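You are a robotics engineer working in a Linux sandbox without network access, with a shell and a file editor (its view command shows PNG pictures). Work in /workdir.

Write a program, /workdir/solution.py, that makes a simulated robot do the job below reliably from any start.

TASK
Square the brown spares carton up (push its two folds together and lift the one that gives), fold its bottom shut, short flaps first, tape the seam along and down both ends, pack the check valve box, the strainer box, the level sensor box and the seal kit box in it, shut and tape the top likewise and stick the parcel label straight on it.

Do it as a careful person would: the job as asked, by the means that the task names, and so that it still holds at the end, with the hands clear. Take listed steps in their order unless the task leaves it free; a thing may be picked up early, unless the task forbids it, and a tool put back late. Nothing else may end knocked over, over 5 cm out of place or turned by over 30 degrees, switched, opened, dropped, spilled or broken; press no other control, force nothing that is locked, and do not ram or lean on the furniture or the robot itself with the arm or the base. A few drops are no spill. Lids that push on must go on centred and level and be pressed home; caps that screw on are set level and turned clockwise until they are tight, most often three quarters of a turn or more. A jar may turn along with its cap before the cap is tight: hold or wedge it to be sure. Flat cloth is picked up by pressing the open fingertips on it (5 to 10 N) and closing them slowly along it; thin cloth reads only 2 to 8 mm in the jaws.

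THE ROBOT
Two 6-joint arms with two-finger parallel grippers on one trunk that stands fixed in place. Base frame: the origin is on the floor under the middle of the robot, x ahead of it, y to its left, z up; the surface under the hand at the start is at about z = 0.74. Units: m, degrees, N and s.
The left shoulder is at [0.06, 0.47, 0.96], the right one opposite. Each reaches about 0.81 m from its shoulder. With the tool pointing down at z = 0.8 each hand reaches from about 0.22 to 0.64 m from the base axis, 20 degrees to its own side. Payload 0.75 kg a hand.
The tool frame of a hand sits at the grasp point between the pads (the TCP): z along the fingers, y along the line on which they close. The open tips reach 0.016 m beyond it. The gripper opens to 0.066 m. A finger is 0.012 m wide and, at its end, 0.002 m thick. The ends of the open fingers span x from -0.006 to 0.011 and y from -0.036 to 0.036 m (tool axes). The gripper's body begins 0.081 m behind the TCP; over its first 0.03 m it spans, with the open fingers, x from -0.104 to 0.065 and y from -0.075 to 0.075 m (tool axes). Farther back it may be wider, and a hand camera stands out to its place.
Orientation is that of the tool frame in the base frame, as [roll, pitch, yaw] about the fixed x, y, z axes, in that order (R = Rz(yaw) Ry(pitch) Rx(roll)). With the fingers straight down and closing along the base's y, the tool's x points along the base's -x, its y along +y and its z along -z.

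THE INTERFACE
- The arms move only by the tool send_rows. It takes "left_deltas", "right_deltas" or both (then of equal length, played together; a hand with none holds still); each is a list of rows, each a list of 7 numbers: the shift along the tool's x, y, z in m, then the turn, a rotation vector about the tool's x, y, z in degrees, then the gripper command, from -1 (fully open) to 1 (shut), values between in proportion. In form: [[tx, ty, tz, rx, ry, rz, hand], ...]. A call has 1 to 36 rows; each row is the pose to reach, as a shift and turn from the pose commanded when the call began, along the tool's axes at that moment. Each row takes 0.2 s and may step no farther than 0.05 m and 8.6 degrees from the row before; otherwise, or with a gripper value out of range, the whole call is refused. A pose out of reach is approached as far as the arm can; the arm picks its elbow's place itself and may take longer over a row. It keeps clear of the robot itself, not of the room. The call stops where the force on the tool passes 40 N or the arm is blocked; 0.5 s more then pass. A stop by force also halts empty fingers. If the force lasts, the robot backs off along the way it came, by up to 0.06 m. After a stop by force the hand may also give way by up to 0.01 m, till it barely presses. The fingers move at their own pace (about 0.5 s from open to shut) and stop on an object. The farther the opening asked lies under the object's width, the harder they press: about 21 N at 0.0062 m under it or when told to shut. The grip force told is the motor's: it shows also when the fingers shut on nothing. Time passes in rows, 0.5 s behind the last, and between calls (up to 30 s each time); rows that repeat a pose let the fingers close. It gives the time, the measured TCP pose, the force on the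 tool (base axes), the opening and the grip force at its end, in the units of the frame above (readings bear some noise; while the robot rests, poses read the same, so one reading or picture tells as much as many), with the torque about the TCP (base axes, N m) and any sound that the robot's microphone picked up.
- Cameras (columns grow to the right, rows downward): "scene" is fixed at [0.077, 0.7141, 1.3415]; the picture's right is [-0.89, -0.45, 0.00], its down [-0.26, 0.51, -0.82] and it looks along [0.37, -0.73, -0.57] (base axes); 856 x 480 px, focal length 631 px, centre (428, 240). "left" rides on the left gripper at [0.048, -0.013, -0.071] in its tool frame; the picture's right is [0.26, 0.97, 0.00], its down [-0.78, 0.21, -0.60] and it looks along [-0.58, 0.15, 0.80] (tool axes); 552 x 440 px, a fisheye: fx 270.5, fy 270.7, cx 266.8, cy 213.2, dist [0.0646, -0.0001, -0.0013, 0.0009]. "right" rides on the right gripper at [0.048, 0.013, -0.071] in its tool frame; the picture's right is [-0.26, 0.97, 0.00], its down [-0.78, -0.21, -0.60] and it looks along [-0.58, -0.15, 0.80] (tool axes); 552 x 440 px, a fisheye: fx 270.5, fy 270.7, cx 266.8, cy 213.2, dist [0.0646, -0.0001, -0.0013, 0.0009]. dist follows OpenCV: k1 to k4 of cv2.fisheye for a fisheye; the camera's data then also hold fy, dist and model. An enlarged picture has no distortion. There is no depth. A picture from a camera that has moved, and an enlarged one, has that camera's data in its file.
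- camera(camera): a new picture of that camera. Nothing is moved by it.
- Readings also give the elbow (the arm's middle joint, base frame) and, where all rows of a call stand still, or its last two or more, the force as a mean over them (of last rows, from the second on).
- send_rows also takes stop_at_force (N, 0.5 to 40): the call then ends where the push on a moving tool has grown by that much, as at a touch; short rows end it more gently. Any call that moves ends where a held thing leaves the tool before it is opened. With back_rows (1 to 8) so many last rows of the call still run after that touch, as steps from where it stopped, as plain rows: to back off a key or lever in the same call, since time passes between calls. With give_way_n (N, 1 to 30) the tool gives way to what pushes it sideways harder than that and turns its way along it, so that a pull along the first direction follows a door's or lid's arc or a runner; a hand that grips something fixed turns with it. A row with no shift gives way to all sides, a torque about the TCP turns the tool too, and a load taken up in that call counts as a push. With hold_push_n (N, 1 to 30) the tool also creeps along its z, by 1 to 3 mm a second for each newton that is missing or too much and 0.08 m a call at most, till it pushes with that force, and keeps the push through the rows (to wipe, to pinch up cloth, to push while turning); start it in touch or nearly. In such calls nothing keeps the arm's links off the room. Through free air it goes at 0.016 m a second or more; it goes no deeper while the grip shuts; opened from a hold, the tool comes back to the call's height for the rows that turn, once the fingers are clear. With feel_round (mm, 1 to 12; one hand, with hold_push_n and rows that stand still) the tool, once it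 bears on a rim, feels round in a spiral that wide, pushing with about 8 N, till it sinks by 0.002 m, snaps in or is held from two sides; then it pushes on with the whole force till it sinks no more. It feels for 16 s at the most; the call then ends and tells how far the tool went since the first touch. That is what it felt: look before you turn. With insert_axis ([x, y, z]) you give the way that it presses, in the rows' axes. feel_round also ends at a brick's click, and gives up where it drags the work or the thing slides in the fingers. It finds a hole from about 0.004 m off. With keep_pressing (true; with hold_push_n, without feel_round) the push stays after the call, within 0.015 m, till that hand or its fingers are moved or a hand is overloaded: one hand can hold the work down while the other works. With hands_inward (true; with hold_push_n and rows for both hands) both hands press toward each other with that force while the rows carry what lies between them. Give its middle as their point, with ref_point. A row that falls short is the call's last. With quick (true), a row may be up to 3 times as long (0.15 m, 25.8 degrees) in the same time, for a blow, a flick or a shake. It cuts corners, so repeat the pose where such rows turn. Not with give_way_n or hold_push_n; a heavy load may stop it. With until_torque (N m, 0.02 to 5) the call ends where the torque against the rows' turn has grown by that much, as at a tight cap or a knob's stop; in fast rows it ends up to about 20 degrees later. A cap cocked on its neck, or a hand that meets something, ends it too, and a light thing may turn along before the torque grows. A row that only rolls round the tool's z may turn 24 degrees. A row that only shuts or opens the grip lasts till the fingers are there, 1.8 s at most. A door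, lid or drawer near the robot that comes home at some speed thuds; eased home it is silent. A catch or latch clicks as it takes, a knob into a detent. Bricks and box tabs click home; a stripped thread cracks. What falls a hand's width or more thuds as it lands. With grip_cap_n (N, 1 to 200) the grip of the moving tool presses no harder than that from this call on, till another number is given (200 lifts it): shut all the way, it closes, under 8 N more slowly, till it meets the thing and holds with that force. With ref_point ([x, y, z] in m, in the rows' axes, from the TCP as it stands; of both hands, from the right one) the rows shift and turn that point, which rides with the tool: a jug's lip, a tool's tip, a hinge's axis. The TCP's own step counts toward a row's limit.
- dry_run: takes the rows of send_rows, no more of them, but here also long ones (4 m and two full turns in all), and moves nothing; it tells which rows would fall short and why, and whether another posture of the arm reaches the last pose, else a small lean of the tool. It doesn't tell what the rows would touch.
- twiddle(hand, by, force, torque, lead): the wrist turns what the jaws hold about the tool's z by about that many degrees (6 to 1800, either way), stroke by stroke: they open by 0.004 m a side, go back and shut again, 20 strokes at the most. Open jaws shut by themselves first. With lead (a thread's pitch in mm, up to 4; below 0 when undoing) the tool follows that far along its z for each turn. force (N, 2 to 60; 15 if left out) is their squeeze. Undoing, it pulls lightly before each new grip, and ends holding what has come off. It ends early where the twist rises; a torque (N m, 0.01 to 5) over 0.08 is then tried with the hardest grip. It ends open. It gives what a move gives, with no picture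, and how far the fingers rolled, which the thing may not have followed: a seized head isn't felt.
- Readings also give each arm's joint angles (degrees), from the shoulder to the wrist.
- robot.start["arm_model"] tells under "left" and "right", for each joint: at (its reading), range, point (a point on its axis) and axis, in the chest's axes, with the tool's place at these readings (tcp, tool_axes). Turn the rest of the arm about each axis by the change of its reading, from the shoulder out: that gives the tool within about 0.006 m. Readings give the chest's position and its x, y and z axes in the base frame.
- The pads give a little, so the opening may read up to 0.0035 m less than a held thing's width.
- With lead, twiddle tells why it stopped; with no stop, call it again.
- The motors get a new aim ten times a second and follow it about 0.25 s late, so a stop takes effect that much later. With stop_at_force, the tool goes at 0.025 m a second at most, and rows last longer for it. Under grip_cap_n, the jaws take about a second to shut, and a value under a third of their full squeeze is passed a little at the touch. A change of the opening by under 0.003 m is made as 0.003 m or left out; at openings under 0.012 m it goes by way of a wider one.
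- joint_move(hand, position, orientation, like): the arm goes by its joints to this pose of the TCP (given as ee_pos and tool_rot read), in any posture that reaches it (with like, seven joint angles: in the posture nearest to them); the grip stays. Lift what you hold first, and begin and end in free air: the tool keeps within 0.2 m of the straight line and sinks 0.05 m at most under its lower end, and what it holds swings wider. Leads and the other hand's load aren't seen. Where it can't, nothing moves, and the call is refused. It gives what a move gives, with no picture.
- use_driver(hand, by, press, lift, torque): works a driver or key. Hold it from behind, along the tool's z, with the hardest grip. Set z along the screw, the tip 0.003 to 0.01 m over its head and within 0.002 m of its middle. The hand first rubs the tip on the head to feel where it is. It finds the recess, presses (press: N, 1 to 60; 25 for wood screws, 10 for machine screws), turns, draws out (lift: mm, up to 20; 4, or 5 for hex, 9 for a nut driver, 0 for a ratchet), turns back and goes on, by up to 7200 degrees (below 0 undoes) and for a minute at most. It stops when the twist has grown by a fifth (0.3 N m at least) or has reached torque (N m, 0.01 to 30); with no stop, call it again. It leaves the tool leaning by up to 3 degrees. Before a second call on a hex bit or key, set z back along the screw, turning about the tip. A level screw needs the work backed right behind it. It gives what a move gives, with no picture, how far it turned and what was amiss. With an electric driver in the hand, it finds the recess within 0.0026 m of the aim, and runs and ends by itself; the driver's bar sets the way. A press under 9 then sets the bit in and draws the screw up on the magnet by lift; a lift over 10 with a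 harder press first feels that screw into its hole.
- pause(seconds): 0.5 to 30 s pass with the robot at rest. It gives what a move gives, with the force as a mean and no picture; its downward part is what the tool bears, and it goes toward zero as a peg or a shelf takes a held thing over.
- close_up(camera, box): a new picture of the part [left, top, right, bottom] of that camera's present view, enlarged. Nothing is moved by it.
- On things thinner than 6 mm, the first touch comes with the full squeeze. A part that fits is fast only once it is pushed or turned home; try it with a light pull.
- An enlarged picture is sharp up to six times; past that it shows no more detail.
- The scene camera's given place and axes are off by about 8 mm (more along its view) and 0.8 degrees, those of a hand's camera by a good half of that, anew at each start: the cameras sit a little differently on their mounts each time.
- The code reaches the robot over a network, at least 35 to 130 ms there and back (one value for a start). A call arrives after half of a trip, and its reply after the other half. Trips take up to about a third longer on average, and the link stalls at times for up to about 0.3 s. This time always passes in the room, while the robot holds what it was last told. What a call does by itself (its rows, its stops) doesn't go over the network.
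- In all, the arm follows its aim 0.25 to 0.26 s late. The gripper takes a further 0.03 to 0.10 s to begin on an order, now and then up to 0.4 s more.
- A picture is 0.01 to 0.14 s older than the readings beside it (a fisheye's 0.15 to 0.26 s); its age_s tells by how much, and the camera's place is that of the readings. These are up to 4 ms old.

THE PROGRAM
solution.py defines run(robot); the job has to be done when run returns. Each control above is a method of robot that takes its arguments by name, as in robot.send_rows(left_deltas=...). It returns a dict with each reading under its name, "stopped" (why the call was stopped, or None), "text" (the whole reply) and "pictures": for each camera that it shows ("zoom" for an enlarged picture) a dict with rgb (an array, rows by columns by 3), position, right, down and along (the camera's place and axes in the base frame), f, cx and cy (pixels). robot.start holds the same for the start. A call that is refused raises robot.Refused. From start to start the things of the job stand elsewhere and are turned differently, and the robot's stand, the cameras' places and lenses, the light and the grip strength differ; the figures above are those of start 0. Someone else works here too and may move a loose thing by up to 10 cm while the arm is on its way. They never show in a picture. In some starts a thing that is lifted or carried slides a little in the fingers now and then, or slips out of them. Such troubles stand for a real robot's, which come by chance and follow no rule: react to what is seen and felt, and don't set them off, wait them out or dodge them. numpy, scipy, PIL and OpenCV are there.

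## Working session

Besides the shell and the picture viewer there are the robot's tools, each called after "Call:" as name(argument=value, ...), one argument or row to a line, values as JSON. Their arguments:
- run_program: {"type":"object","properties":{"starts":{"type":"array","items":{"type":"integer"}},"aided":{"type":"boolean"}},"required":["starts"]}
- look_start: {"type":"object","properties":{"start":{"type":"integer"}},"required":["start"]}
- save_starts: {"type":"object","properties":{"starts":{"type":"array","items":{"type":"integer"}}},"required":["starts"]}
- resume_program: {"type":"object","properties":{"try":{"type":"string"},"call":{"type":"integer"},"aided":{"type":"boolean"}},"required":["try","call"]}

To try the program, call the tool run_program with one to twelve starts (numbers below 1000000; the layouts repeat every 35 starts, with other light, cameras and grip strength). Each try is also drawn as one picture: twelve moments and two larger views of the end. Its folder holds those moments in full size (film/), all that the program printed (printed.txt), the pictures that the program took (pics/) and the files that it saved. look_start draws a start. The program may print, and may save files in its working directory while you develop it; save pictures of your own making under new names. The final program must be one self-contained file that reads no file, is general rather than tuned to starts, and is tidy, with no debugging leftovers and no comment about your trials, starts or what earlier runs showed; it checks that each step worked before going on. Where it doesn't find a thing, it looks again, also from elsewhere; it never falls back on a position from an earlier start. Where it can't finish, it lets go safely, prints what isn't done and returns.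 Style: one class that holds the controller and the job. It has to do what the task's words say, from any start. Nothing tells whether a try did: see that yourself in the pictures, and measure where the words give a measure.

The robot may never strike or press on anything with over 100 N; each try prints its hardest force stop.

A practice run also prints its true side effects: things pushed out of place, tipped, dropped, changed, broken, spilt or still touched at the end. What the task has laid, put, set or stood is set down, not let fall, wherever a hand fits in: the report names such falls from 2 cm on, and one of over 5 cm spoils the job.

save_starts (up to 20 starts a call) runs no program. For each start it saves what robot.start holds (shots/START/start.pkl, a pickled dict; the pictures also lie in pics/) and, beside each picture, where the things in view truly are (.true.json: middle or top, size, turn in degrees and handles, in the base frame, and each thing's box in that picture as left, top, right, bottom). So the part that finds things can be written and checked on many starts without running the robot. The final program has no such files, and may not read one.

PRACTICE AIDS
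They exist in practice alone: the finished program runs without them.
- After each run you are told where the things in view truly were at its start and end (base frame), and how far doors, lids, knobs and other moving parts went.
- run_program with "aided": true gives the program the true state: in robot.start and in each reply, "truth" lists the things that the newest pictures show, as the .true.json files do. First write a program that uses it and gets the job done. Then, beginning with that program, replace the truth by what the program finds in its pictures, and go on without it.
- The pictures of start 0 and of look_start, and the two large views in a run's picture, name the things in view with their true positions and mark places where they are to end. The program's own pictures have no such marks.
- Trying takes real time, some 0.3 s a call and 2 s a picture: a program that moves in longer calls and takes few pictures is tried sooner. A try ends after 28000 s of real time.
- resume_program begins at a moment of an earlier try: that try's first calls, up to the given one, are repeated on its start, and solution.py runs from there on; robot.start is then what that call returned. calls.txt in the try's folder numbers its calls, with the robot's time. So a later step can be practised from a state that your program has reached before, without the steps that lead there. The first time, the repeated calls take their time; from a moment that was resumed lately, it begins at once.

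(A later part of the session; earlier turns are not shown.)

```bash
cd /workdir && cat src/00_geom.py src/20_motion.py
```

```text
"""Erects, tapes, packs and labels a carton with two soft arms."""
from functools import lru_cache

import cv2
import numpy as np
from scipy.ndimage import map_coordinates
from scipy.optimize import least_squares
from scipy.spatial.distance import cdist
from scipy.spatial.transform import Rotation

TABLE = 0.74
UP = np.array([0.0, 0.0, 1.0])
SIDE = {"left": 1, "right": -1}
SHOULDER = {hand: np.array([0.06, 0.47 * s, 0.96]) for hand, s in SIDE.items()}
OWN_END = {"left": 0, "right": 180}
LOW = np.array([-175.0, -104, 2, -175, -105, -175])
HIGH = np.array([175.0, 70, 178, 175, 126, 175])
GIVE = np.array([0.6, 0.21, 0.25, 0.6, 0.5, 0.6])
JAW = 0.066
TIP = 0.016

# The carton. Its frame lies on the table under its middle, x along the seam toward the left hand.
LONG, WIDE, WALL, FLAP = 0.22, 0.15, 0.096, 0.075
END = 0.113
SHUT = {"bottom": 0.174, "top": 0.1}

# The tape gun as it lies: x along the handle toward the roller, z up.
ROLLER, ROLLER_RADIUS = np.array([0.1415, -0.0505, 0]), 0.012
GUN_HEIGHT, GUN_MASS = 0.029, 0.45
GUN_OUTLINE = np.array([(x, y, z) for z in (-0.027, 0.025) for x, y in (
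    (-0.154, -0.017), (-0.016, 0.01), (0, 0.047), (0.037, 0.063), (0.09, 0.03), (0.154, -0.05), (0.135, -0.063))])

# The boxes in packing order, and where each goes in the carton.
BOXES = {"check valve": (0.07, 0.045, 0.035), "strainer": (0.06, 0.04, 0.04),
         "level sensor": (0.08, 0.04, 0.03), "seal kit": (0.055, 0.045, 0.028)}
SLOTS = {"check valve": (-0.057, -0.03), "strainer": (0.022, -0.032),
         "level sensor": (-0.056, 0.032), "seal kit": (0.023, 0.03)}
LABEL, LABEL_HEIGHT = (0.076, 0.114), 0.075


class Trouble(Exception):
    """A step could not be done."""


# ---------------------------------------------------------------- geometry

def vec(*values):
    return np.array(values, float)


def unit(v):
    v = np.asarray(v, float)
    return v / np.linalg.norm(v, axis=-1, keepdims=True)


def sin(degrees):
    return np.sin(np.radians(degrees))


def cos(degrees):
    return np.cos(np.radians(degrees))


def heading(v):
    return np.degrees(np.arctan2(v[1], v[0]))


def wrap(degrees, period=360):
    return (degrees + period / 2) % period - period / 2


def rx(degrees):
    c, s = cos(degrees), sin(degrees)
    return np.array([[1, 0, 0], [0, c, -s], [0, s, c]])


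def ry(degrees):
    c, s = cos(degrees), sin(degrees)
    return np.array([[c, 0, s], [0, 1, 0], [-s, 0, c]])


def rz(degrees):
    c, s = cos(degrees), sin(degrees)
    return np.array([[c, -s, 0], [s, c, 0], [0, 0, 1]])


def turn(rotvec):
    return cv2.Rodrigues(np.radians(np.asarray(rotvec, float)))[0]


def turn_of(matrix):
    return Rotation.from_matrix(matrix[:3, :3]).as_rotvec(degrees=True)


def pose(position=(0, 0, 0), matrix=None):
    frame = np.eye(4)
    frame[:3, 3] = position
    if matrix is not None:
        frame[:3, :3] = matrix
    return frame


def inv(frame):
    return pose(-frame[:3, :3].T @ frame[:3, 3], frame[:3, :3].T)


def carry(frame, points):
    return np.asarray(points, float) @ frame[:3, :3].T + frame[:3, 3]


def shifted(frame, by):
    return pose(frame[:3, 3] + np.asarray(by, float), frame[:3, :3])


def blend(a, b, share):
    return pose(a[:3, 3] + (b[:3, 3] - a[:3, 3]) * share,
                a[:3, :3] @ turn(turn_of(inv(a) @ b) * share))


def aim(z, x=None, y=None):
    """Axes with the given z, and with x or y as near to the given one as can be."""
    z = unit(z)
    x = unit(np.cross(y, z)) if x is None else unit(x - z * (np.asarray(x) @ z))
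    return np.column_stack([x, np.cross(z, x), z])


def tool_at(place, matrix, point=(0, 0, 0)):
    """The tool pose that brings a point of the tool to a place."""
    return pose(np.asarray(place, float) - matrix @ np.asarray(point, float), matrix)


def on_table(x, y, yaw, height=0.0):
    return pose((x, y, TABLE + height), rz(yaw))


def yaw_of(frame):
    return heading(frame[:3, 0])


def block(frame, low, high):
    """An obstacle that spans from low to high in a frame."""
    low, high = np.asarray(low, float), np.asarray(high, float)
    return inv(frame @ pose((low + high) / 2)), (high - low) / 2


def distances(blocks, points):
    """How far each point lies outside each block (below 0: inside)."""
    frames, halves = np.array([b[0] for b in blocks]), np.array([b[1] for b in blocks])
    out = np.abs(points @ frames[:, :3, :3].transpose(0, 2, 1) + frames[:, None, :3, 3]) - halves[:, None]
    return np.linalg.norm(np.maximum(out, 0), axis=2) + np.minimum(out.max(2), 0)


def outline(first, last, half, z=0.02):
    """Points round a rectangle that runs from first to last along x."""
    xs, ys = [np.linspace(a, b, 2 + int((b - a) / 0.025)) for a, b in ((first, last), (-half, half))]
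    return np.array([(x, y, z) for x in xs for y in (-half, half)] + [(x, y, z) for x in (first, last) for y in ys])


def leaning(tilt, toward, camera="across"):
    """Tool axes that point down and lean back toward a heading, with the hand's camera across, under or over."""
    back = vec(cos(toward), sin(toward), 0)
    front = {"across": np.cross(UP, back), "under": back - UP, "over": UP - back}[camera]
    return aim(-back * sin(tilt) - UP * cos(tilt), front)


def spread(ways, step, twist):
    """Closely spaced poses along ways of equal length, the same number for each."""
    poses = [[] for _ in ways]
    for leg in range(len(ways[0]) - 1):
        moves = [inv(way[leg]) @ way[leg + 1] for way in ways]
        count = max(max(np.linalg.norm(m[:3, 3]) / step, np.linalg.norm(turn_of(m)) / twist) for m in moves)
        count = max(1, int(np.ceil(count - 1e-6)))
        for way, some in zip(ways, poses):
            some += [blend(way[leg], way[leg + 1], (i + 1) / count) for i in range(count)]
    return poses


ROLLS = (pose(), pose(matrix=rz(180)))


# -------------------------------------------------------------- kinematics

def links(hand, q):
    """Tool pose, joint axes and joint places at the joint angles q."""
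    s = SIDE[hand]
    waist = rz(-s * q[0])
    upper = waist @ ry(q[1])
    fore = upper @ ry(q[2])
    rolled = fore @ rz(-s * q[3])
    bent = rolled @ ry(q[4])
    shoulder = SHOULDER[hand]
    elbow = shoulder + upper @ vec(0.06, 0, 0.3)
    wrist = elbow + 0.3 * fore[:, 2]
    tool = pose(wrist + 0.2 * bent[:, 2], bent @ rz(-s * q[5]))
    axes = [-s * UP, waist[:, 1], waist[:, 1], -s * fore[:, 2], rolled[:, 1], -s * bent[:, 2]]
    return tool, np.array(axes), np.array([shoulder, shoulder, elbow, wrist, wrist, wrist])


def forward(hand, q):
    return links(hand, q)[0]


def stretch(hand, tool):
    """How far the wrist is from the shoulder."""
    return np.linalg.norm(tool[:3, 3] - 0.2 * tool[:3, 2] - SHOULDER[hand])


def inverse(hand, tool, near=None, margin=3.0):
    """Joint angles for a tool pose (the wrist posture nearest to near), or None."""
    s = SIDE[hand]
    w = tool[:3, 3] - 0.2 * tool[:3, 2] - SHOULDER[hand]
    out, far, upper = np.hypot(w[0], w[1]), np.linalg.norm(w), np.hypot(0.06, 0.3)
    if not 0.1 < far < 0.602:
        return None
    lean = np.degrees(np.arctan2(out, w[2]) - np.arccos((far ** 2 + upper ** 2 - 0.09) / (2 * far * upper)))
    q1, q2 = -s * heading(w), lean - heading((0.3, 0.06))
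    q3 = heading((w[2] - upper * cos(lean), out - upper * sin(lean))) % 360 - q2
    m = (rz(-s * q1) @ ry(q2 + q3)).T @ tool[:3, :3]
    q4, q6 = -s * heading(m[:2, 2]), -s * heading((-m[2, 0], m[2, 1]))
    q5 = np.degrees(np.arccos(np.clip(m[2, 2], -1, 1)))
    both = [vec(q1, q2, q3, wrap(q4), q5, wrap(q6)), vec(q1, q2, q3, wrap(q4 + 180), -q5, wrap(q6 + 180))]
    if near is None:
        q = min(both, key=lambda q: abs(q[3]))
    else:
        q = min(both, key=lambda q: np.abs(q - near)[3:5].sum())
    return q if (q > LOW + margin).all() and (q < HIGH - margin).all() else None


def trace(hand, q, poses):
    """The joint path from q through closely spaced poses, or None."""
    path = [q]
    for tool in poses:
        path.append(inverse(hand, tool, path[-1], 1.5))
        if path[-1] is None or np.abs(path[-1] - path[-2]).max() > 60:
            return None
    return path[1:]


def postures(hand, way):
    """The joint paths along a way, one for each wrist posture that can follow it."""
    q = inverse(hand, way[0], None, -360)
    if q is None:
        return []
    poses = way[:1] + spread([way], 0.03, 10)[0]
    paths = [trace(hand, first, poses) for first in (q, vec(*q[:3], wrap(q[3] + 180), -q[4], wrap(q[5] + 180)))]
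    return [np.array(path) for path in paths if path]


def strain(path):
    """How near a joint path comes to limits, to a straight elbow or to a straight wrist (0: not near)."""
    limit = np.minimum(path - LOW, HIGH - path).min()
    return (max(0, 12 - limit) / 6) ** 2 + (max(0, 60 - path[:, 2].min()) / 12) ** 2 + (
        max(0, 20 - np.abs(path[:, 4]).min()) / 10) ** 2


def weight_torques(hand, q, load=None):
    """Torque of the arm's own weight, and of a load (mass, place in the tool), on each joint."""
    tool, axes, places = links(hand, q)
    shoulder, elbow, wrist = places[1:4]
    masses = [(1, 0.80, shoulder + 0.65 * (elbow - shoulder)), (2, 0.32, elbow + 0.35 * (wrist - elbow)),
              (3, 0.41, elbow + 0.85 * (wrist - elbow)), (4, 0.12, carry(tool, (0, 0, -0.15))),
              (5, 0.55, carry(tool, (-0.015, 0, -0.1)))]
    if load is not None:
        masses.append((5, load[0], carry(tool, load[1])))
    torques = np.zeros(6)
    for last, mass, place in masses:
        lever = place - places[:last + 1]
        torques[:last + 1] += 9.81 * mass * (axes[:last + 1, 1] * lever[:, 0] - axes[:last + 1, 0] * lever[:, 1])
    return torques


def push_torques(hand, q, force, point=(0, 0, 0)):
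    """The joint torques with which a point of the tool exerts a force."""
    tool, axes, places = links(hand, q)
    return (axes * np.cross(carry(tool, point) - places, force)).sum(1)


@lru_cache(maxsize=None)
def hand_points(opening=JAW):
    """Outermost points of the gripper in the tool frame."""
    points = []
    for s in (-1, 1):
        points += [(x, s * (opening / 2 + 0.002), 0.016) for x in (-0.006, 0.008)]
        points += [(x, s * (opening / 2 + y), -0.058) for x in (-0.031, 0.028) for y in (0.006, 0.028)]
        points += [(x, s * (opening / 2 + y), -0.02) for x in (-0.018, 0.018) for y in (0.003, 0.014)]
        points += [(x, s * 0.075, z) for x in (-0.025, 0.025) for z in (-0.078, -0.105)]
        points += [(x, s * 0.025, z) for x in (0.04, 0.065) for z in (-0.07, -0.095)]
        points += [(x, s * 0.022, z) for x in (-0.115, -0.06) for z in (-0.088, -0.135)]
        points += [(x, s * 0.035, z) for x in (-0.035, 0.035) for z in (-0.15, -0.22)]
    return np.array(points)


# ----------------------------------------------------------------- cameras

def project(view, points):
    local = (np.asarray(points, float) - view["pose"][:3, 3]) @ view["pose"][:3, :3]
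    if view.get("model") == "fisheye":
        out = np.hypot(local[..., 0], local[..., 1]) + 1e-12
        angle = np.arctan2(out, local[..., 2])
        scale = angle * np.polyval([*view["dist"][::-1], 1], angle ** 2) / out
    else:
        scale = 1 / np.maximum(local[..., 2], 1e-3)
    return local[..., :2] * scale[..., None] * (view["f"], view.get("fy", view["f"])) + (view["cx"], view["cy"])


def rays(view, pixels):
    flat = (np.asarray(pixels, float) - (view["cx"], view["cy"])) / (view["f"], view.get("fy", view["f"]))
    depth = np.ones(flat.shape[:-1])
    if view.get("model") == "fisheye":
        angle = out = np.linalg.norm(flat, axis=-1) + 1e-12
        for _ in range(8):
            angle = out / np.polyval([*view["dist"][::-1], 1], angle ** 2)
        flat, depth = flat * (np.sin(angle) / out)[..., None], np.cos(angle)
    return unit(np.concatenate([flat, depth[..., None]], -1)) @ view["pose"][:3, :3].T


def on_level(view, pixels, height):
    ray, eye = rays(view, pixels), view["pose"][:3, 3]
    return eye + ray * ((height - eye[2]) / np.minimum(ray[..., 2], -0.02))[..., None]


def camera_pose(picture):
    axes = np.column_stack([picture["right"], picture["down"], picture["along"]])
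    return pose(picture["position"], Rotation.from_matrix(axes).as_matrix())


def nudge(values):
    """A small pose from a shift in mm and a turn in degrees."""
    return pose(np.asarray(values[:3]) / 1000, turn(values[3:6]))


# --------------------------------------------------------------- the robot

class CartonPacker:
    """The controller of both arms, and the job."""

    def __init__(self, robot):
        self.robot = robot
        self.reading = robot.start
        self.heard = []
        self.offset = {hand: np.zeros(6) for hand in SIDE}
        self.flex = {hand: vec(0, 0, -0.1, -0.1, -0.1, 0) for hand in SIDE}
        self.mount = {hand: inv(self.read_pose(hand)) @ camera_pose(robot.start["pictures"][hand]) for hand in SIDE}
        self.mount_error = {hand: np.eye(4) for hand in SIDE}
        self.scene_error = np.eye(4)
        self.load = {hand: None for hand in SIDE}
        self.cargo = {hand: np.zeros((0, 3)) for hand in SIDE}
        self.gap = {hand: JAW for hand in SIDE}
        self.push = {hand: np.zeros(3) for hand in SIDE}
        self.tip = {hand: np.zeros(3) for hand in SIDE}
        self.command = {hand: self.read_pose(hand) for hand in SIDE}
        self.goal = {hand: self.joints(hand) for hand in SIDE}
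        self.drag = {hand: np.zeros(6) for hand in SIDE}
        self.trim = {hand: np.zeros(6) for hand in SIDE}
        self.adrift = {hand: True for hand in SIDE}
        self.blocks = {"table": block(pose(), (0, -2, 0), (2, 2, TABLE)),
                       "stand": block(pose(), (-1, -0.7, 0), (0.18, 0.7, 0.83))}
        self.things = {}

    # ---- readings

    def call(self, name, **arguments):
        reply = getattr(self.robot, name)(**arguments)
        self.reading = {**self.reading, **reply}
        self.heard += str(reply.get("heard", "")).replace(",", " ").split()
        return reply

    def read_pose(self, hand):
        axes = Rotation.from_euler("xyz", self.reading[hand + "_tool_rot"], degrees=True)
        return pose(self.reading[hand + "_ee_pos"], axes.as_matrix())

    def read_joints(self, hand):
        return np.delete(np.array(self.reading[hand + "_joint angles"], float), 2)

    def joint_error(self, hand, q):
        return self.offset[hand] + self.flex[hand] * weight_torques(hand, q, self.load[hand])

    def joints(self, hand):
        """The true joint angles, as far as the calibration knows them."""
        q = self.read_joints(hand)
        return q + self.joint_error(hand, q)

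    def where(self, hand):
        return forward(hand, self.joints(hand))

    def aimed(self, hand):
        return forward(hand, self.goal[hand])

    def opening(self, hand):
        return self.reading[hand + "_opening"]

    # ---- motion

    def command_for(self, hand, q, drag, push=(0, 0, 0)):
        """The pose to ask for, so that the joints come to rest at q despite sag, friction and a push."""
        torques = weight_torques(hand, q, self.load[hand])
        sag = vec(0, 0.21, 0.08, 0.6, 0.25, 0) * torques
        friction = vec(0.13, 0.5 + 0.06 * torques[1], 0.25, 0.1, 0.15, 0.15)
        asked = q - self.joint_error(hand, q) - sag + friction * drag + self.trim[hand]
        asked += GIVE * push_torques(hand, q, push, self.tip[hand])
        asked[2] = max(asked[2], 19)
        return forward(hand, asked)

    def anchor(self, hand):
        """Makes the commanded pose known again, in free air."""
        q, self.trim[hand], self.drag[hand] = self.joints(hand), np.zeros(6), np.zeros(6)
        target = self.command_for(hand, q, 0)
        angles = Rotation.from_matrix(target[:3, :3]).as_euler("xyz", degrees=True)
        try:
            reply = self.call("joint_move", hand=hand, position=target[:3, 3].tolist(), orientation=angles.tolist(),
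                              like=np.insert(q, 2, 0).tolist())
        except self.robot.Refused:
            return
        self.command[hand], self.goal[hand], self.adrift[hand] = target, q, bool(reply["stopped"])

    def follow(self, paths, gaps=None, pushes=None, rest=0):
        """Plays joint paths of one or both arms together.

        gaps are the jaws' openings: one value, or a list spread over the path.
        pushes are forces to exert; they build up along the path and then stay.
        """
        moving = max(len(path) for path in paths.values())
        steps = [{} for _ in range(moving + rest)]
        for hand, path in paths.items():
            q, drag = self.goal[hand], self.drag[hand]
            gap = np.atleast_1d((gaps or {}).get(hand, self.gap[hand]))
            push = np.asarray((pushes or {}).get(hand, self.push[hand]), float)
            for i, step in enumerate(steps):
                goal, share = path[min(i, len(path) - 1)], min((i + 1) / moving, 1)
                drag = np.clip(drag + (goal - q) / 0.4, -1, 1)
                force = self.push[hand] + (push - self.push[hand]) * share
                step[hand] = (self.command_for(hand, goal, drag, force), goal, drag, force,
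                              np.interp(share, np.linspace(0, 1, len(gap)), gap))
                q = goal
        stops = 0
        while steps:
            steps = self.bridged(steps)
            stopped = self.send(steps[:36])
            if not stopped:
                steps = steps[36:]
                continue
            stops += 1
            if stops > 1 or "force" not in stopped:
                raise Trouble(stopped)
            misses = [sum(np.abs(step[hand][1] - self.goal[hand]).sum() for hand in step) for step in steps[:36]]
            steps = steps[int(np.argmin(misses)):]

    def bridged(self, steps):
        """The steps, with more of them wherever one would be too long for a row."""
        hands, out = list(steps[0]), []
        last = {hand: self.command[hand] for hand in hands}
        for step in steps:
            between = spread([[last[hand], step[hand][0]] for hand in hands], 0.045, 8.2)
            out += [{hand: (poses[i], *step[hand][1:]) for hand, poses in zip(hands, between)}
                    for i in range(len(between[0]))]
            last = {hand: step[hand][0] for hand in hands}
        return out

    def send(self, steps):
        """Sends one call of rows and tells why it stopped, if it did."""
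        rows = {}
        for hand in steps[0]:
            moves = [(inv(self.command[hand]) @ step[hand][0], 1 - 2 * step[hand][4] / JAW) for step in steps]
            rows[hand + "_deltas"] = [[*map(float, (*move[:3, 3], *turn_of(move), np.clip(grip, -1, 1)))]
                                      for move, grip in moves]
        stopped = self.call("send_rows", **rows)["stopped"]
        for hand, step in steps[-1].items():
            self.command[hand], self.goal[hand], self.drag[hand], self.push[hand], self.gap[hand] = step
        for hand in SIDE:
            if stopped and (hand in steps[0] or hand in stopped):
                self.command[hand], self.goal[hand] = self.read_pose(hand), self.joints(hand)
                self.adrift[hand], self.push[hand] = True, np.zeros(3)
        return stopped

    def glide(self, left=None, right=None, step=0.02, twist=6.0, rest=1, **options):
        """Moves the tools along straight lines through the given poses."""
        ways = {hand: way if isinstance(way, list) else [way]
                for hand, way in (("left", left), ("right", right)) if way is not None}
        legs = max(len(way) for way in ways.values())
        ways = {hand: [self.aimed(hand)] + (way + [way[-1]] * legs)[:legs] for hand, way in ways.items()}
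        paths = {}
        for hand, poses in zip(ways, spread(list(ways.values()), step, twist)):
            paths[hand] = trace(hand, self.goal[hand], poses)
            if paths[hand] is None:
                raise Trouble(f"the {hand} hand cannot reach {poses[-1][:3, 3].round(3)}")
        self.follow(paths, rest=rest, **options)

    def settle(self, *hands, within=0.002, rounds=3):
        """Trims the command till the tools stand where they are aimed."""
        for _ in range(rounds):
            off = [hand for hand in hands
                   if np.linalg.norm(self.where(hand)[:3, 3] - self.aimed(hand)[:3, 3]) > within]
            if not off:
                break
            for hand in off:
                self.trim[hand] = np.clip(self.trim[hand] + 0.8 * (self.goal[hand] - self.joints(hand)), -1.5, 1.5)
            self.follow({hand: [self.goal[hand]] for hand in off}, rest=1)

    def jaws(self, left=None, right=None):
        gaps = {hand: gap for hand, gap in (("left", left), ("right", right)) if gap is not None}
        self.follow({hand: [self.goal[hand]] for hand in gaps}, gaps, rest=3)

    def press(self, hand, force):
        """Builds up a force, or lets it go, where the tool stands."""
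        self.follow({hand: [self.goal[hand]] * 3}, pushes={hand: force}, rest=1)

    # ---- free travel

    def body(self, hand, q, gap=JAW):
        """Points of the hand, of what it holds and of the forearm, and the thickness round each."""
        tool, _, places = links(hand, q)
        points = np.vstack([carry(tool, np.vstack([hand_points(gap), self.cargo[hand]])),
                            np.linspace(places[2], places[3], 7)])
        return points, 0.04 * (np.arange(len(points)) >= len(points) - 7)

    def room(self, hand, q, without=(), gap=JAW):
        """The free space between an arm and each obstacle, the other arm last."""
        points, thick = self.body(hand, q, gap)
        blocks = [value for name, value in self.blocks.items() if name not in without]
        space = (distances(blocks, points) - thick).min(1)
        if "arm" in without:
            return space
        other = "left" if hand == "right" else "right"
        others, thicker = self.body(other, self.goal[other])
        return np.append(space, (cdist(points, others) - thick[:, None] - thicker).min() - 0.02)

    def route(self, hand, goal):
        """Joint waypoints to the goal that keep clear of all obstacles."""
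        start, lever = self.goal[hand], vec(10, 10, 8, 4, 4, 3) / 1000
        need = np.minimum(0.03, np.minimum(self.room(hand, start), self.room(hand, goal)) - 0.003)
        known = {}

        def free(a, b):
            key = (*a, *b)
            if key not in known:
                shares = np.linspace(0, 1, 3 + int(np.abs(b - a) @ lever / 0.04))[1:]
                shares = shares[np.argsort(np.abs(shares - 0.5))]
                known[key] = all((self.room(hand, a + (b - a) * share) >= need).all() for share in shares)
            return known[key]

        def exits(q):
            tool = forward(hand, q)
            moves = [UP * 0.06, UP * 0.13, UP * 0.22, -tool[:3, 2] * 0.06, UP * 0.07 - tool[:3, 2] * 0.1]
            found = [inverse(hand, shifted(tool, move), q) for move in moves]
            found += [q - vec(0, more, 0, 0, 0, 0) for more in (15, 30, 50)]
            return [q] + [p for p in found if p is not None and abs(p[3] - q[3]) < 60 and p[1] > -70]

        ways = [[start, a, b, goal] for a in exits(start) for b in exits(goal)]
        ways.sort(key=lambda way: (np.abs(np.diff(way, axis=0)) @ lever).sum())
        chance = np.random.default_rng(0)
        for way in [ways[i] for i in chance.integers(len(ways), size=400)]:
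            middle = (way[1] + way[2]) / 2 + chance.normal(size=6) * (20, 15, 20, 15, 25, 15) - (0, 20, 0, 0, 0, 0)
            ways.append(way[:2] + [np.clip(middle, LOW + (10, 35, 45, 10, 10, 10), HIGH - 20)] + way[2:])
        for way in ways:
            legs = [(a, b) for a, b in zip(way, way[1:]) if a is not b]
            if all(free(a, b) for a, b in legs):
                return [b for _, b in legs]
        raise Trouble(f"the {hand} arm finds no free way")

    def travel(self, hand, goal, gap=None):
        """Moves an arm through free air to joint angles."""
        if self.adrift[hand]:
            self.anchor(hand)
        self.trim[hand], path = np.zeros(6), [self.goal[hand]]
        for end in self.route(hand, goal):
            probes = [forward(hand, q) for q in np.linspace(path[-1], end, 13)]
            moves = [inv(a) @ b for a, b in zip(probes, probes[1:])]
            count = 12 * max(max(np.linalg.norm(m[:3, 3]) / 0.035, np.linalg.norm(turn_of(m)) / 7) for m in moves)
            count = int(np.ceil(max(count, np.abs(end - path[-1]).max() / 10, 1)))
            path += list(np.linspace(path[-1], end, count + 1)[1:])
        self.follow({hand: path[1:]}, None if gap is None else {hand: gap}, {hand: np.zeros(3)}, rest=1)

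    def effort(self, hand, path):
        """How awkward a joint path is: near limits, or near things that are not being worked on."""
        blocks = [value for name, value in self.blocks.items() if name != "carton"]
        bodies = [self.body(hand, q) for q in path[::-3]]
        return strain(path) + max(np.maximum(0.012 + thick - distances(blocks, points), 0).sum()
                                  for points, thick in bodies) / 0.01

    def approach(self, hand, *ways, gap=None):
        """Goes to the start of the easiest way, in a posture that can follow it. Tells which way that is."""
        options = [(self.effort(hand, path) + np.abs(path[0] - self.goal[hand]).sum() / 400, i, path[0])
                   for i, way in enumerate(ways) for path in postures(hand, way)]
        if not options:
            raise Trouble(f"the {hand} hand cannot work at {ways[0][-1][:3, 3].round(3)}")
        _, which, first = min(options, key=lambda option: option[0])
        self.travel(hand, first, gap)
        return which

    def line_up(self, tool, stations, gaps, styles=({},)):
        """Brings hands to the first station of a move, each in the style and roll that suit it best.

        tool(hand, *station, **style) gives a pose; the result is that function with the choices made.
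        """
        options, chosen = [(style, roll) for style in styles for roll in ROLLS], {}
        for hand, gap in gaps.items():
            ways = [[tool(hand, *station, **style) @ roll for station in stations] for style, roll in options]
            chosen[hand] = options[self.approach(hand, *ways, gap=gap)]
        return lambda hand, *station: tool(hand, *station, **chosen[hand][0]) @ chosen[hand][1]

    def both(self, tool, stations, **options):
        self.glide(*[[tool(hand, *station) for station in stations] for hand in SIDE], **options)

    def back_off(self, hand, by):
        self.glide(**{hand: shifted(self.aimed(hand), by)}, step=0.012, pushes={hand: np.zeros(3)})

    def park(self, hand):
        self.travel(hand, vec(-5, -25, 95, 0, 90, 0))

    # ---- pictures

    def view_of(self, camera, picture):
        view = {key: picture[key] for key in ("rgb", "f", "fy", "cx", "cy", "dist", "model") if key in picture}
        view["camera"], view["told"] = camera, camera_pose(picture)
        if camera == "scene":
            view["pose"] = self.scene_error @ view["told"]
        else:
            view["q"], view["opening"] = self.read_joints(camera), self.opening(camera)
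            view["lens"] = inv(self.read_pose(camera) @ self.mount[camera]) @ view["told"]
            view["pose"] = self.where(camera) @ self.mount[camera] @ self.mount_error[camera] @ view["lens"]
        return view

    def look(self, camera):
        return self.view_of(camera, self.call("camera", camera=camera)["pictures"][camera])
```

```bash
cd /workdir && cat src/45_plan.py src/50_carton.py src/55_boxes.py
```

```text
    # ---- where to work

    def clearance(self, frame, points, names):
        blocks = [self.blocks[name] for name in names if name in self.blocks]
        return distances(blocks, carry(frame, points)).min() if blocks else 1.0

    def plan_places(self):
        """Chooses where the carton is squared, where it is folded and packed, and where it is taped."""
        fixed, edge, start = ("feeder", "leaflet", "gun"), self.table_edge, self.carton
        sheet, sweep = outline(-0.26, 0.11, 0.125), outline(-0.26, 0.23, 0.125)
        chisel, standing = outline(-0.38, -0.26, 0.04), outline(-0.13, 0.14, 0.1)
        pivot = outline(0.11, 0.26, 0.035)
        at_first = min(0.012, self.clearance(start, sheet, fixed))

        def lack(have, need, scale=0.01):
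            return (max(0, need - have) / scale) ** 2

        def from_left(frame, point=(0, 0, 0)):
            return np.linalg.norm(carry(frame, point)[:2] - SHOULDER["left"][:2])

        def flat_cost(frame):
            cost = lack(self.clearance(frame, sweep, fixed), 0.02) + lack(self.clearance(frame, chisel, fixed), 0.03)
            cost += lack(self.clearance(frame, pivot, fixed), 0.015) + lack(0.61, from_left(frame, (0.11, 0, 0)))
            cost += lack(carry(frame, [(0.11, 0.048, 0), (-0.26, 0.048, 0)])[:, 0].min(), edge + 0.03)
            cost += lack(self.clearance(blend(start, frame, 0.5), sheet, fixed), at_first, 0.005)
            return cost + (np.linalg.norm(frame[:2, 3] - (0.38, -0.1)) / 0.1) ** 2 + ((yaw_of(frame) - 92) / 15) ** 2

        def bench_cost(frame):
            cost = lack(self.clearance(frame, standing, fixed), 0.015) + lack(self.clearance(frame, pivot, fixed), 0.01)
            cost += lack(0.605, from_left(frame)) + lack(frame[0, 3], edge + 0.08)
            return cost + (np.linalg.norm(frame[:2, 3] - (0.37, -0.06)) / 0.1) ** 2 + ((yaw_of(frame) - 100) / 10) ** 2

        places = [on_table(x, y, yaw) for x in np.arange(0.3, 0.47, 0.015) for y in np.arange(-0.2, 0.04, 0.015)
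                  for yaw in (78, 86, 93, 100, 107)]
        self.flat_place, self.bench = min(places, key=flat_cost), min(places, key=bench_cost)
        out = np.clip(edge + 0.075, 0.385, 0.41)
        self.tape_place = on_table(out, -0.205 + 0.5 * (out - 0.385), 131)

    def work_area(self):
        """What has to be free of boxes for the carton and the hands."""
        areas = [(blend(self.carton, self.flat_place, share), (-0.26, -0.13), (0.13, 0.13)) for share in (0.3, 0.6)]
        areas += [(self.flat_place, (-0.26, -0.13), (0.18, 0.13)), (self.flat_place, (0, -0.05), (0.27, 0.05)),
                  (self.bench, (-0.13, -0.125), (0.15, 0.125)), (self.bench, (0, -0.05), (0.24, 0.05)),
                  (self.tape_place, (-0.13, -0.1), (0.15, 0.1))]
        return [block(frame, (*low, 0), (*high, 0.1)) for frame, low, high in areas]

    def free_spot(self, name):
        """A place for a box that is off the work area, clear of other things and easy to reach."""
        size = BOXES[name]
        others = [value for key, value in self.blocks.items() if key not in (name, "table", "stand")]
        area, ring = self.work_area(), outline(-size[0] / 2, size[0] / 2, size[1] / 2, 0)
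        fingers = outline(-0.02, 0.02, size[1] / 2 + 0.02, 0)

        def cost(frame):
            points = carry(frame, ring)
            margins = (distances(area, points).min() - 0.01, distances(others, points).min() - 0.03,
                       distances(others, carry(frame, fingers)).min() - 0.025,
                       points[:, 0].min() - self.table_edge - 0.025, self.table_end - points[:, 1].max() - 0.03)
            away = np.linalg.norm(frame[:2, 3] - SHOULDER["left"][:2])
            return (np.minimum(margins, 0) ** 2).sum() / 0.01 ** 2 + ((away - 0.42) / 0.1) ** 2

        spots = [on_table(x, y, heading(SHOULDER["left"][:2] - (x, y)), size[2] / 2)
                 for x in np.arange(0.26, 0.63, 0.02) for y in np.arange(0.06, 0.6, 0.02)]
        return min(spots, key=cost)

    # ---- squaring and turning the carton

    def set_carton(self, frame, height, half=(0.115, 0.08)):
        self.carton = frame
        self.blocks["carton"] = block(frame, (-half[0], -half[1], 0), (*half, height))

    def set_flat(self, frame):
        self.carton = frame
        self.blocks["carton"] = block(frame, (-0.26, -0.125, 0), (0.11, 0.125, 0.012))

    def slide_flat(self, goal):
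        """Slides the flat carton to the goal under two pressing fingertips."""
        start = self.carton

        def finger(hand, z, share=0.0, tilt=30):
            place = (0.06 if hand == "left" else -0.17, 0.02, z)
            return blend(start, goal, share) @ tool_at(place, leaning(tilt, OWN_END[hand]), (0, 0, TIP))

        sliding = [(0.009, share) for share in np.linspace(0, 1, 5)]
        styles = [{"tilt": tilt} for tilt in (25, 40)]
        finger = self.line_up(finger, [(0.1,), *sliding, (0.07, 1)], dict.fromkeys(SIDE, 0), styles)
        self.both(finger, [(0.025,)])
        self.settle(*SIDE)
        self.both(finger, sliding[:1], step=0.003, pushes=dict.fromkeys(SIDE, -UP * 4))
        self.both(finger, sliding[1:], step=0.007, twist=2)
        self.both(finger, [(0.02, 1), (0.07, 1)], step=0.01, pushes=dict.fromkeys(SIDE, np.zeros(3)))
        self.set_flat(goal)

    def square_up(self):
        """Pushes the folds together, lifts the right one and bends the tube past square so that it stays open."""
        flat = self.carton

        def stop(x, z):
            return flat @ tool_at((x, 0, z), leaning(42, 0), (0, 0, TIP))

        def chisel(x, z, tilt=40):
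            return flat @ tool_at((x, 0, z), leaning(tilt, 180) @ rz(180), (0, 0.033, TIP))

        def arc(angle, reach, tilt=40):
            return chisel(-LONG / 2 - reach * cos(angle), 0.0035 + reach * sin(angle), tilt)

        over = [shifted(arc(angle, WIDE, 3), -UP * 0.011 * min(1, (150 - angle) / 40)) for angle in range(90, 146, 5)]
        ways = {"left": [stop(0.135, 0.12), stop(0.107, 0), stop(0.27, 0.15)],
                "right": [chisel(-0.285, 0.12), arc(0, 0.15), arc(45, 0.15), arc(90, 0.15), over[0], over[-1]]}
        self.approach("left", ways["left"], gap=0)
        self.approach("right", ways["right"], gap=JAW)
        self.glide(stop(0.13, 0.02), chisel(-0.28, 0.02))
        self.settle(*SIDE)
        self.glide(stop(0.122, 0.0025), chisel(-0.272, 0.009), step=0.006)
        self.settle(*SIDE, within=0.001)
        self.glide(stop(0.107, 0.0025), chisel(-0.25, 0.009), step=0.004)
        self.glide(right=[arc(angle, 0.138) for angle in range(4, 21, 2)])
        self.glide(right=[arc(angle, 0.143 if angle < 61 else 0.146) for angle in range(22, 91, 4)])
        self.glide(right=arc(90, 0.146, 3))
        self.glide(right=arc(90, 0.139, 3), step=0.003)
        self.glide(left=[stop(0.135, 0.004), stop(0.16, 0.1), stop(0.27, 0.15)], step=0.015)
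        self.glide(right=over, step=0.01, rest=2)
        self.glide(right=over[::-1], step=0.01)
        self.back_off("right", flat[:3, :3] @ vec(-0.02, 0, 0.04))
        self.set_carton(flat, 0.156, (0.14, 0.125))

    def turn_over(self, grip, roll, goal, level):
        """Squeezes the end walls between both hands, rolls the carton about its length and sets it down.

        grip is where the roll's axis passes through the carton, goal is the table frame under that axis at
        the end and level the axis's height there.
        """
        start = self.carton @ pose((0, *grip))
        lift = max(grip[1], level) + 0.045

        def tip(hand, out, height, share=0.0, angle=0.0, toward=0):
            axis = blend(start, goal, share)
            axis[2, 3] = TABLE + height
            if hand == "left":
                return axis @ tool_at((out, 0, 0), leaning(55, toward), (0, 0, TIP))
            if roll == 90:
                axes = rx(angle) @ leaning(90, 180) @ rz(180)
            else:
                axes = rx(angle) @ leaning(90 - 14 * cos(angle), 180, "over")
            return axis @ tool_at((-out, 0, 0), axes, (0, 0, TIP))

        def squeeze(frame, force):
            return {hand: -SIDE[hand] * force * frame[:3, 0] for hand in SIDE}

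        held = END - 0.002
        turning = [(held, lift, angle / roll, angle) for angle in np.arange(0, roll + 1, 15.0)]
        stations = [(0.15, grip[1] + 0.03), (0.14, grip[1]), *turning, (held, level, 1, roll), (0.15, level, 1, roll)]
        styles = [{"toward": toward} for toward in (0, -20, 20)]
        tip = self.line_up(tip, stations, {"left": 0, "right": JAW}, styles)
        self.both(tip, stations[1:2])
        self.settle(*SIDE)
        self.both(tip, [(END + 0.004, grip[1])], step=0.005)
        self.both(tip, [(held, grip[1])], step=0.0015, pushes=squeeze(start, 6))
        self.both(tip, turning[:1], step=0.008)
        self.both(tip, turning[1:], step=0.01, twist=5, pushes=squeeze(goal, 6))
        self.both(tip, [(held, level, 1, roll)], step=0.008)
        self.both(tip, [(END + 0.004, level, 1, roll)], step=0.0015, pushes=squeeze(goal, 0))
        self.both(tip, stations[-1:], step=0.008)

    # ---- flaps

    def splay_long_flaps(self):
        """Bends both long top flaps outward, to make room for a hand."""
        carton, hinge = self.carton, SHUT["top"] - 0.0025

        def finger(hand, angle, off=0.004, out=0.056):
            s = SIDE[hand]
            place = (0, s * (0.073 + out * sin(angle) - off * cos(angle)), hinge + out * cos(angle) + off * sin(angle))
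            return carton @ tool_at(place, leaning(48, OWN_END[hand], "under"), (0, 0, TIP))

        bend = [(angle,) for angle in range(0, 76, 5)]
        finger = self.line_up(finger, [(0, 0.025, 0.13), *bend[::3]], dict.fromkeys(SIDE, 0))
        self.both(finger, [(0, 0.022)], step=0.012)
        self.settle(*SIDE)
        self.both(finger, bend, step=0.008)
        self.settle(*SIDE)
        self.call("pause", seconds=10)
        self.both(finger, [*bend[:3:-2], (15, 0.015, 0.07), (5, 0.02, 0.13)])
        self.set_carton(carton, SHUT["top"] + FLAP, (0.115, 0.125))

    def fold_short_flaps(self, side):
        """Bends both short flaps far in, so that they stay about level when let go."""
        carton, hinge = self.carton, SHUT[side] - 0.006

        def straddle(hand, angle, off=0.002, out=0.045):
            s = SIDE[hand]
            axes = leaning(np.interp(angle, (0, 60, 100, 150), (50, 45, 33, 20)), OWN_END[hand])
            place = (s * (LONG / 2 - out * sin(angle) + off * cos(angle)), 0, hinge + out * cos(angle) + off * sin(angle))
            return carton @ tool_at(place, axes, (0, 0.034 * np.sign(axes[2, 1]), TIP))

        bend = [(angle,) for angle in range(0, 137 if side == "bottom" else 133, 4)]
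        straddle = self.line_up(straddle, [(0, 0.05), *bend[::4]], dict.fromkeys(SIDE, JAW))
        self.both(straddle, [(0, 0.015)])
        self.settle(*SIDE)
        self.both(straddle, bend)
        self.settle(*SIDE)
        self.call("pause", seconds=28)
        self.both(straddle, [*bend[:12:-3], (50, 0.04, 0.07)])
        self.set_carton(carton, SHUT[side] + FLAP)

    def fold_long_flaps(self, side, goal, splay=(0, 0)):
        """Pinches and folds both long flaps, takes the carton to the goal and leaves the left hand holding them down."""
        start, shut = self.carton, SHUT[side]

        def pinch(hand, share, back=0.0, way=0.0, rise=0.0):
            s, first = SIDE[hand], splay[hand == "right"]
            flap = blend(start, goal, way) @ pose((0, s * 0.073, shut - 0.0025 + rise), rx(s * (first + (74 - first) * share)))
            return flap @ tool_at((s * 0.088, 0, 0.052), leaning(60, OWN_END[hand], "over"), (0, 0, back))

        def clamp(y, z):
            return goal @ tool_at((0.07, y, shut + z), leaning(45, 0, "under"), (0.006, 0, TIP))

        folding = [(share, 0, 0, -0.003) for share in np.linspace(0, 1, 16)]
        moving = [(1, 0, way, 0) for way in np.linspace(0, 1, 5)]
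        pinch = self.line_up(pinch, [(0, 0.08), *folding[::3], *moving], dict.fromkeys(SIDE, 0.05))
        self.settle(*SIDE)
        self.both(pinch, [(0,)], step=0.01)
        self.settle(*SIDE)
        self.jaws(0, 0)
        self.both(pinch, folding, twist=5)
        self.both(pinch, moving, step=0.008, twist=3)
        self.settle(*SIDE, within=0.003)
        self.set_carton(goal, shut + 0.055)
        self.call("pause", seconds=10)
        eased = (42 - splay[0]) / (74 - splay[0])
        self.glide(left=[pinch("left", share, 0, 1) for share in np.linspace(0.97, eased, 6)], twist=5)
        self.jaws(left=0.025)
        self.glide(left=pinch("left", eased, 0.06, 1), step=0.015)
        self.approach("left", [clamp(0.012, 0.085), clamp(0, 0)], gap=JAW)
        self.glide(left=clamp(0.012, 0.055))
        self.settle("left")
        self.glide(left=[clamp(0.012, 0.038), clamp(0.005, 0.027), clamp(0, 0.017)], step=0.006, rest=2,
                   gaps={"left": [JAW, JAW, 0.055]}, pushes={"left": -UP * 6})
        self.jaws(right=0.012)
        self.glide(right=[pinch("right", 0.95, 0.05, 1), pinch("right", 0.95, 0.09, 1, 0.04)], step=0.012)
        self.glide(left=clamp(0, 0), step=0.004, rest=2, gaps={"left": [0.055, 0.046]}, pushes={"left": -UP * 17})
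        self.set_carton(goal, shut)

    # ---- boxes

    def set_box(self, name, frame):
        half = np.array(BOXES[name]) / 2
        self.things[name], self.blocks[name] = frame, block(frame, -half, half)

    def take_box(self, name, tilt, along):
        """Picks a box up across its width, along from its middle. Gives the tool's pose in the box's frame."""
        size = BOXES[name]
        held = pose((along, 0, size[2] / 2 - 0.005), leaning(tilt, 0, "under"))
        grips = [self.things[name] @ roll @ held for roll in ROLLS]
        del self.blocks[name]
        grip = grips[self.approach("left", *[[shifted(grip, UP * 0.09), grip] for grip in grips], gap=size[1] + 0.02)]
        self.glide(left=shifted(grip, UP * 0.04))
        self.settle("left")
        self.glide(left=grip, step=0.008)
        self.settle("left")
        self.jaws(left=0)
        corners = [(x, y, -size[2] / 2) for x in (-size[0] / 2, size[0] / 2) for y in (-size[1] / 2, size[1] / 2)]
        self.cargo["left"] = carry(inv(held), corners)
        self.back_off("left", UP * 0.1)
        return held

    def put_box(self, name, frame, held):
        grip = frame @ held
        self.approach("left", [shifted(grip, UP * 0.1), grip])
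        self.glide(left=shifted(grip, UP * 0.025))
        self.settle("left")
        self.glide(left=shifted(grip, UP * 0.001), step=0.005)
        self.jaws(left=BOXES[name][1] + 0.018)
        self.cargo["left"] = np.zeros((0, 3))
        self.back_off("left", UP * 0.08)
        self.set_box(name, frame)

    def in_the_way(self, name):
        size = BOXES[name]
        return distances(self.work_area(), carry(self.things[name], outline(-size[0] / 2, size[0] / 2, size[1] / 2, 0))).min() < 0

    def clear_boxes(self):
        """Moves the boxes that lie where the carton is worked on."""
        for name in sorted(BOXES, key=lambda name: -self.things[name][1, 3]):
            if self.in_the_way(name):
                self.find_box(name)
                spot = self.free_spot(name)
                self.put_box(name, spot, self.take_box(name, 20, 0))

    def pack(self, name):
        size, (x, y) = BOXES[name], SLOTS[name]
        self.find_box(name)
        held = self.take_box(name, *((28, 0.022) if x < 0 else (15, -0.014)))

        def slot(rise, share=1.0):
            return self.carton @ pose((x, y * share, 0.016 + size[2] / 2 + rise), rx(11 * np.sign(y))) @ held

        self.approach("left", [slot(0.19), slot(0)])
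        self.glide(left=slot(0.11))
        self.settle("left")
        self.glide(left=slot(0.04), step=0.01)
        self.settle("left")
        self.glide(left=slot(0), step=0.005)
        self.jaws(left=size[1] + 0.007)
        self.cargo["left"] = np.zeros((0, 3))
        self.glide(left=[slot(0.04, 0.85), slot(0.19, 0.6)], step=0.012)
```

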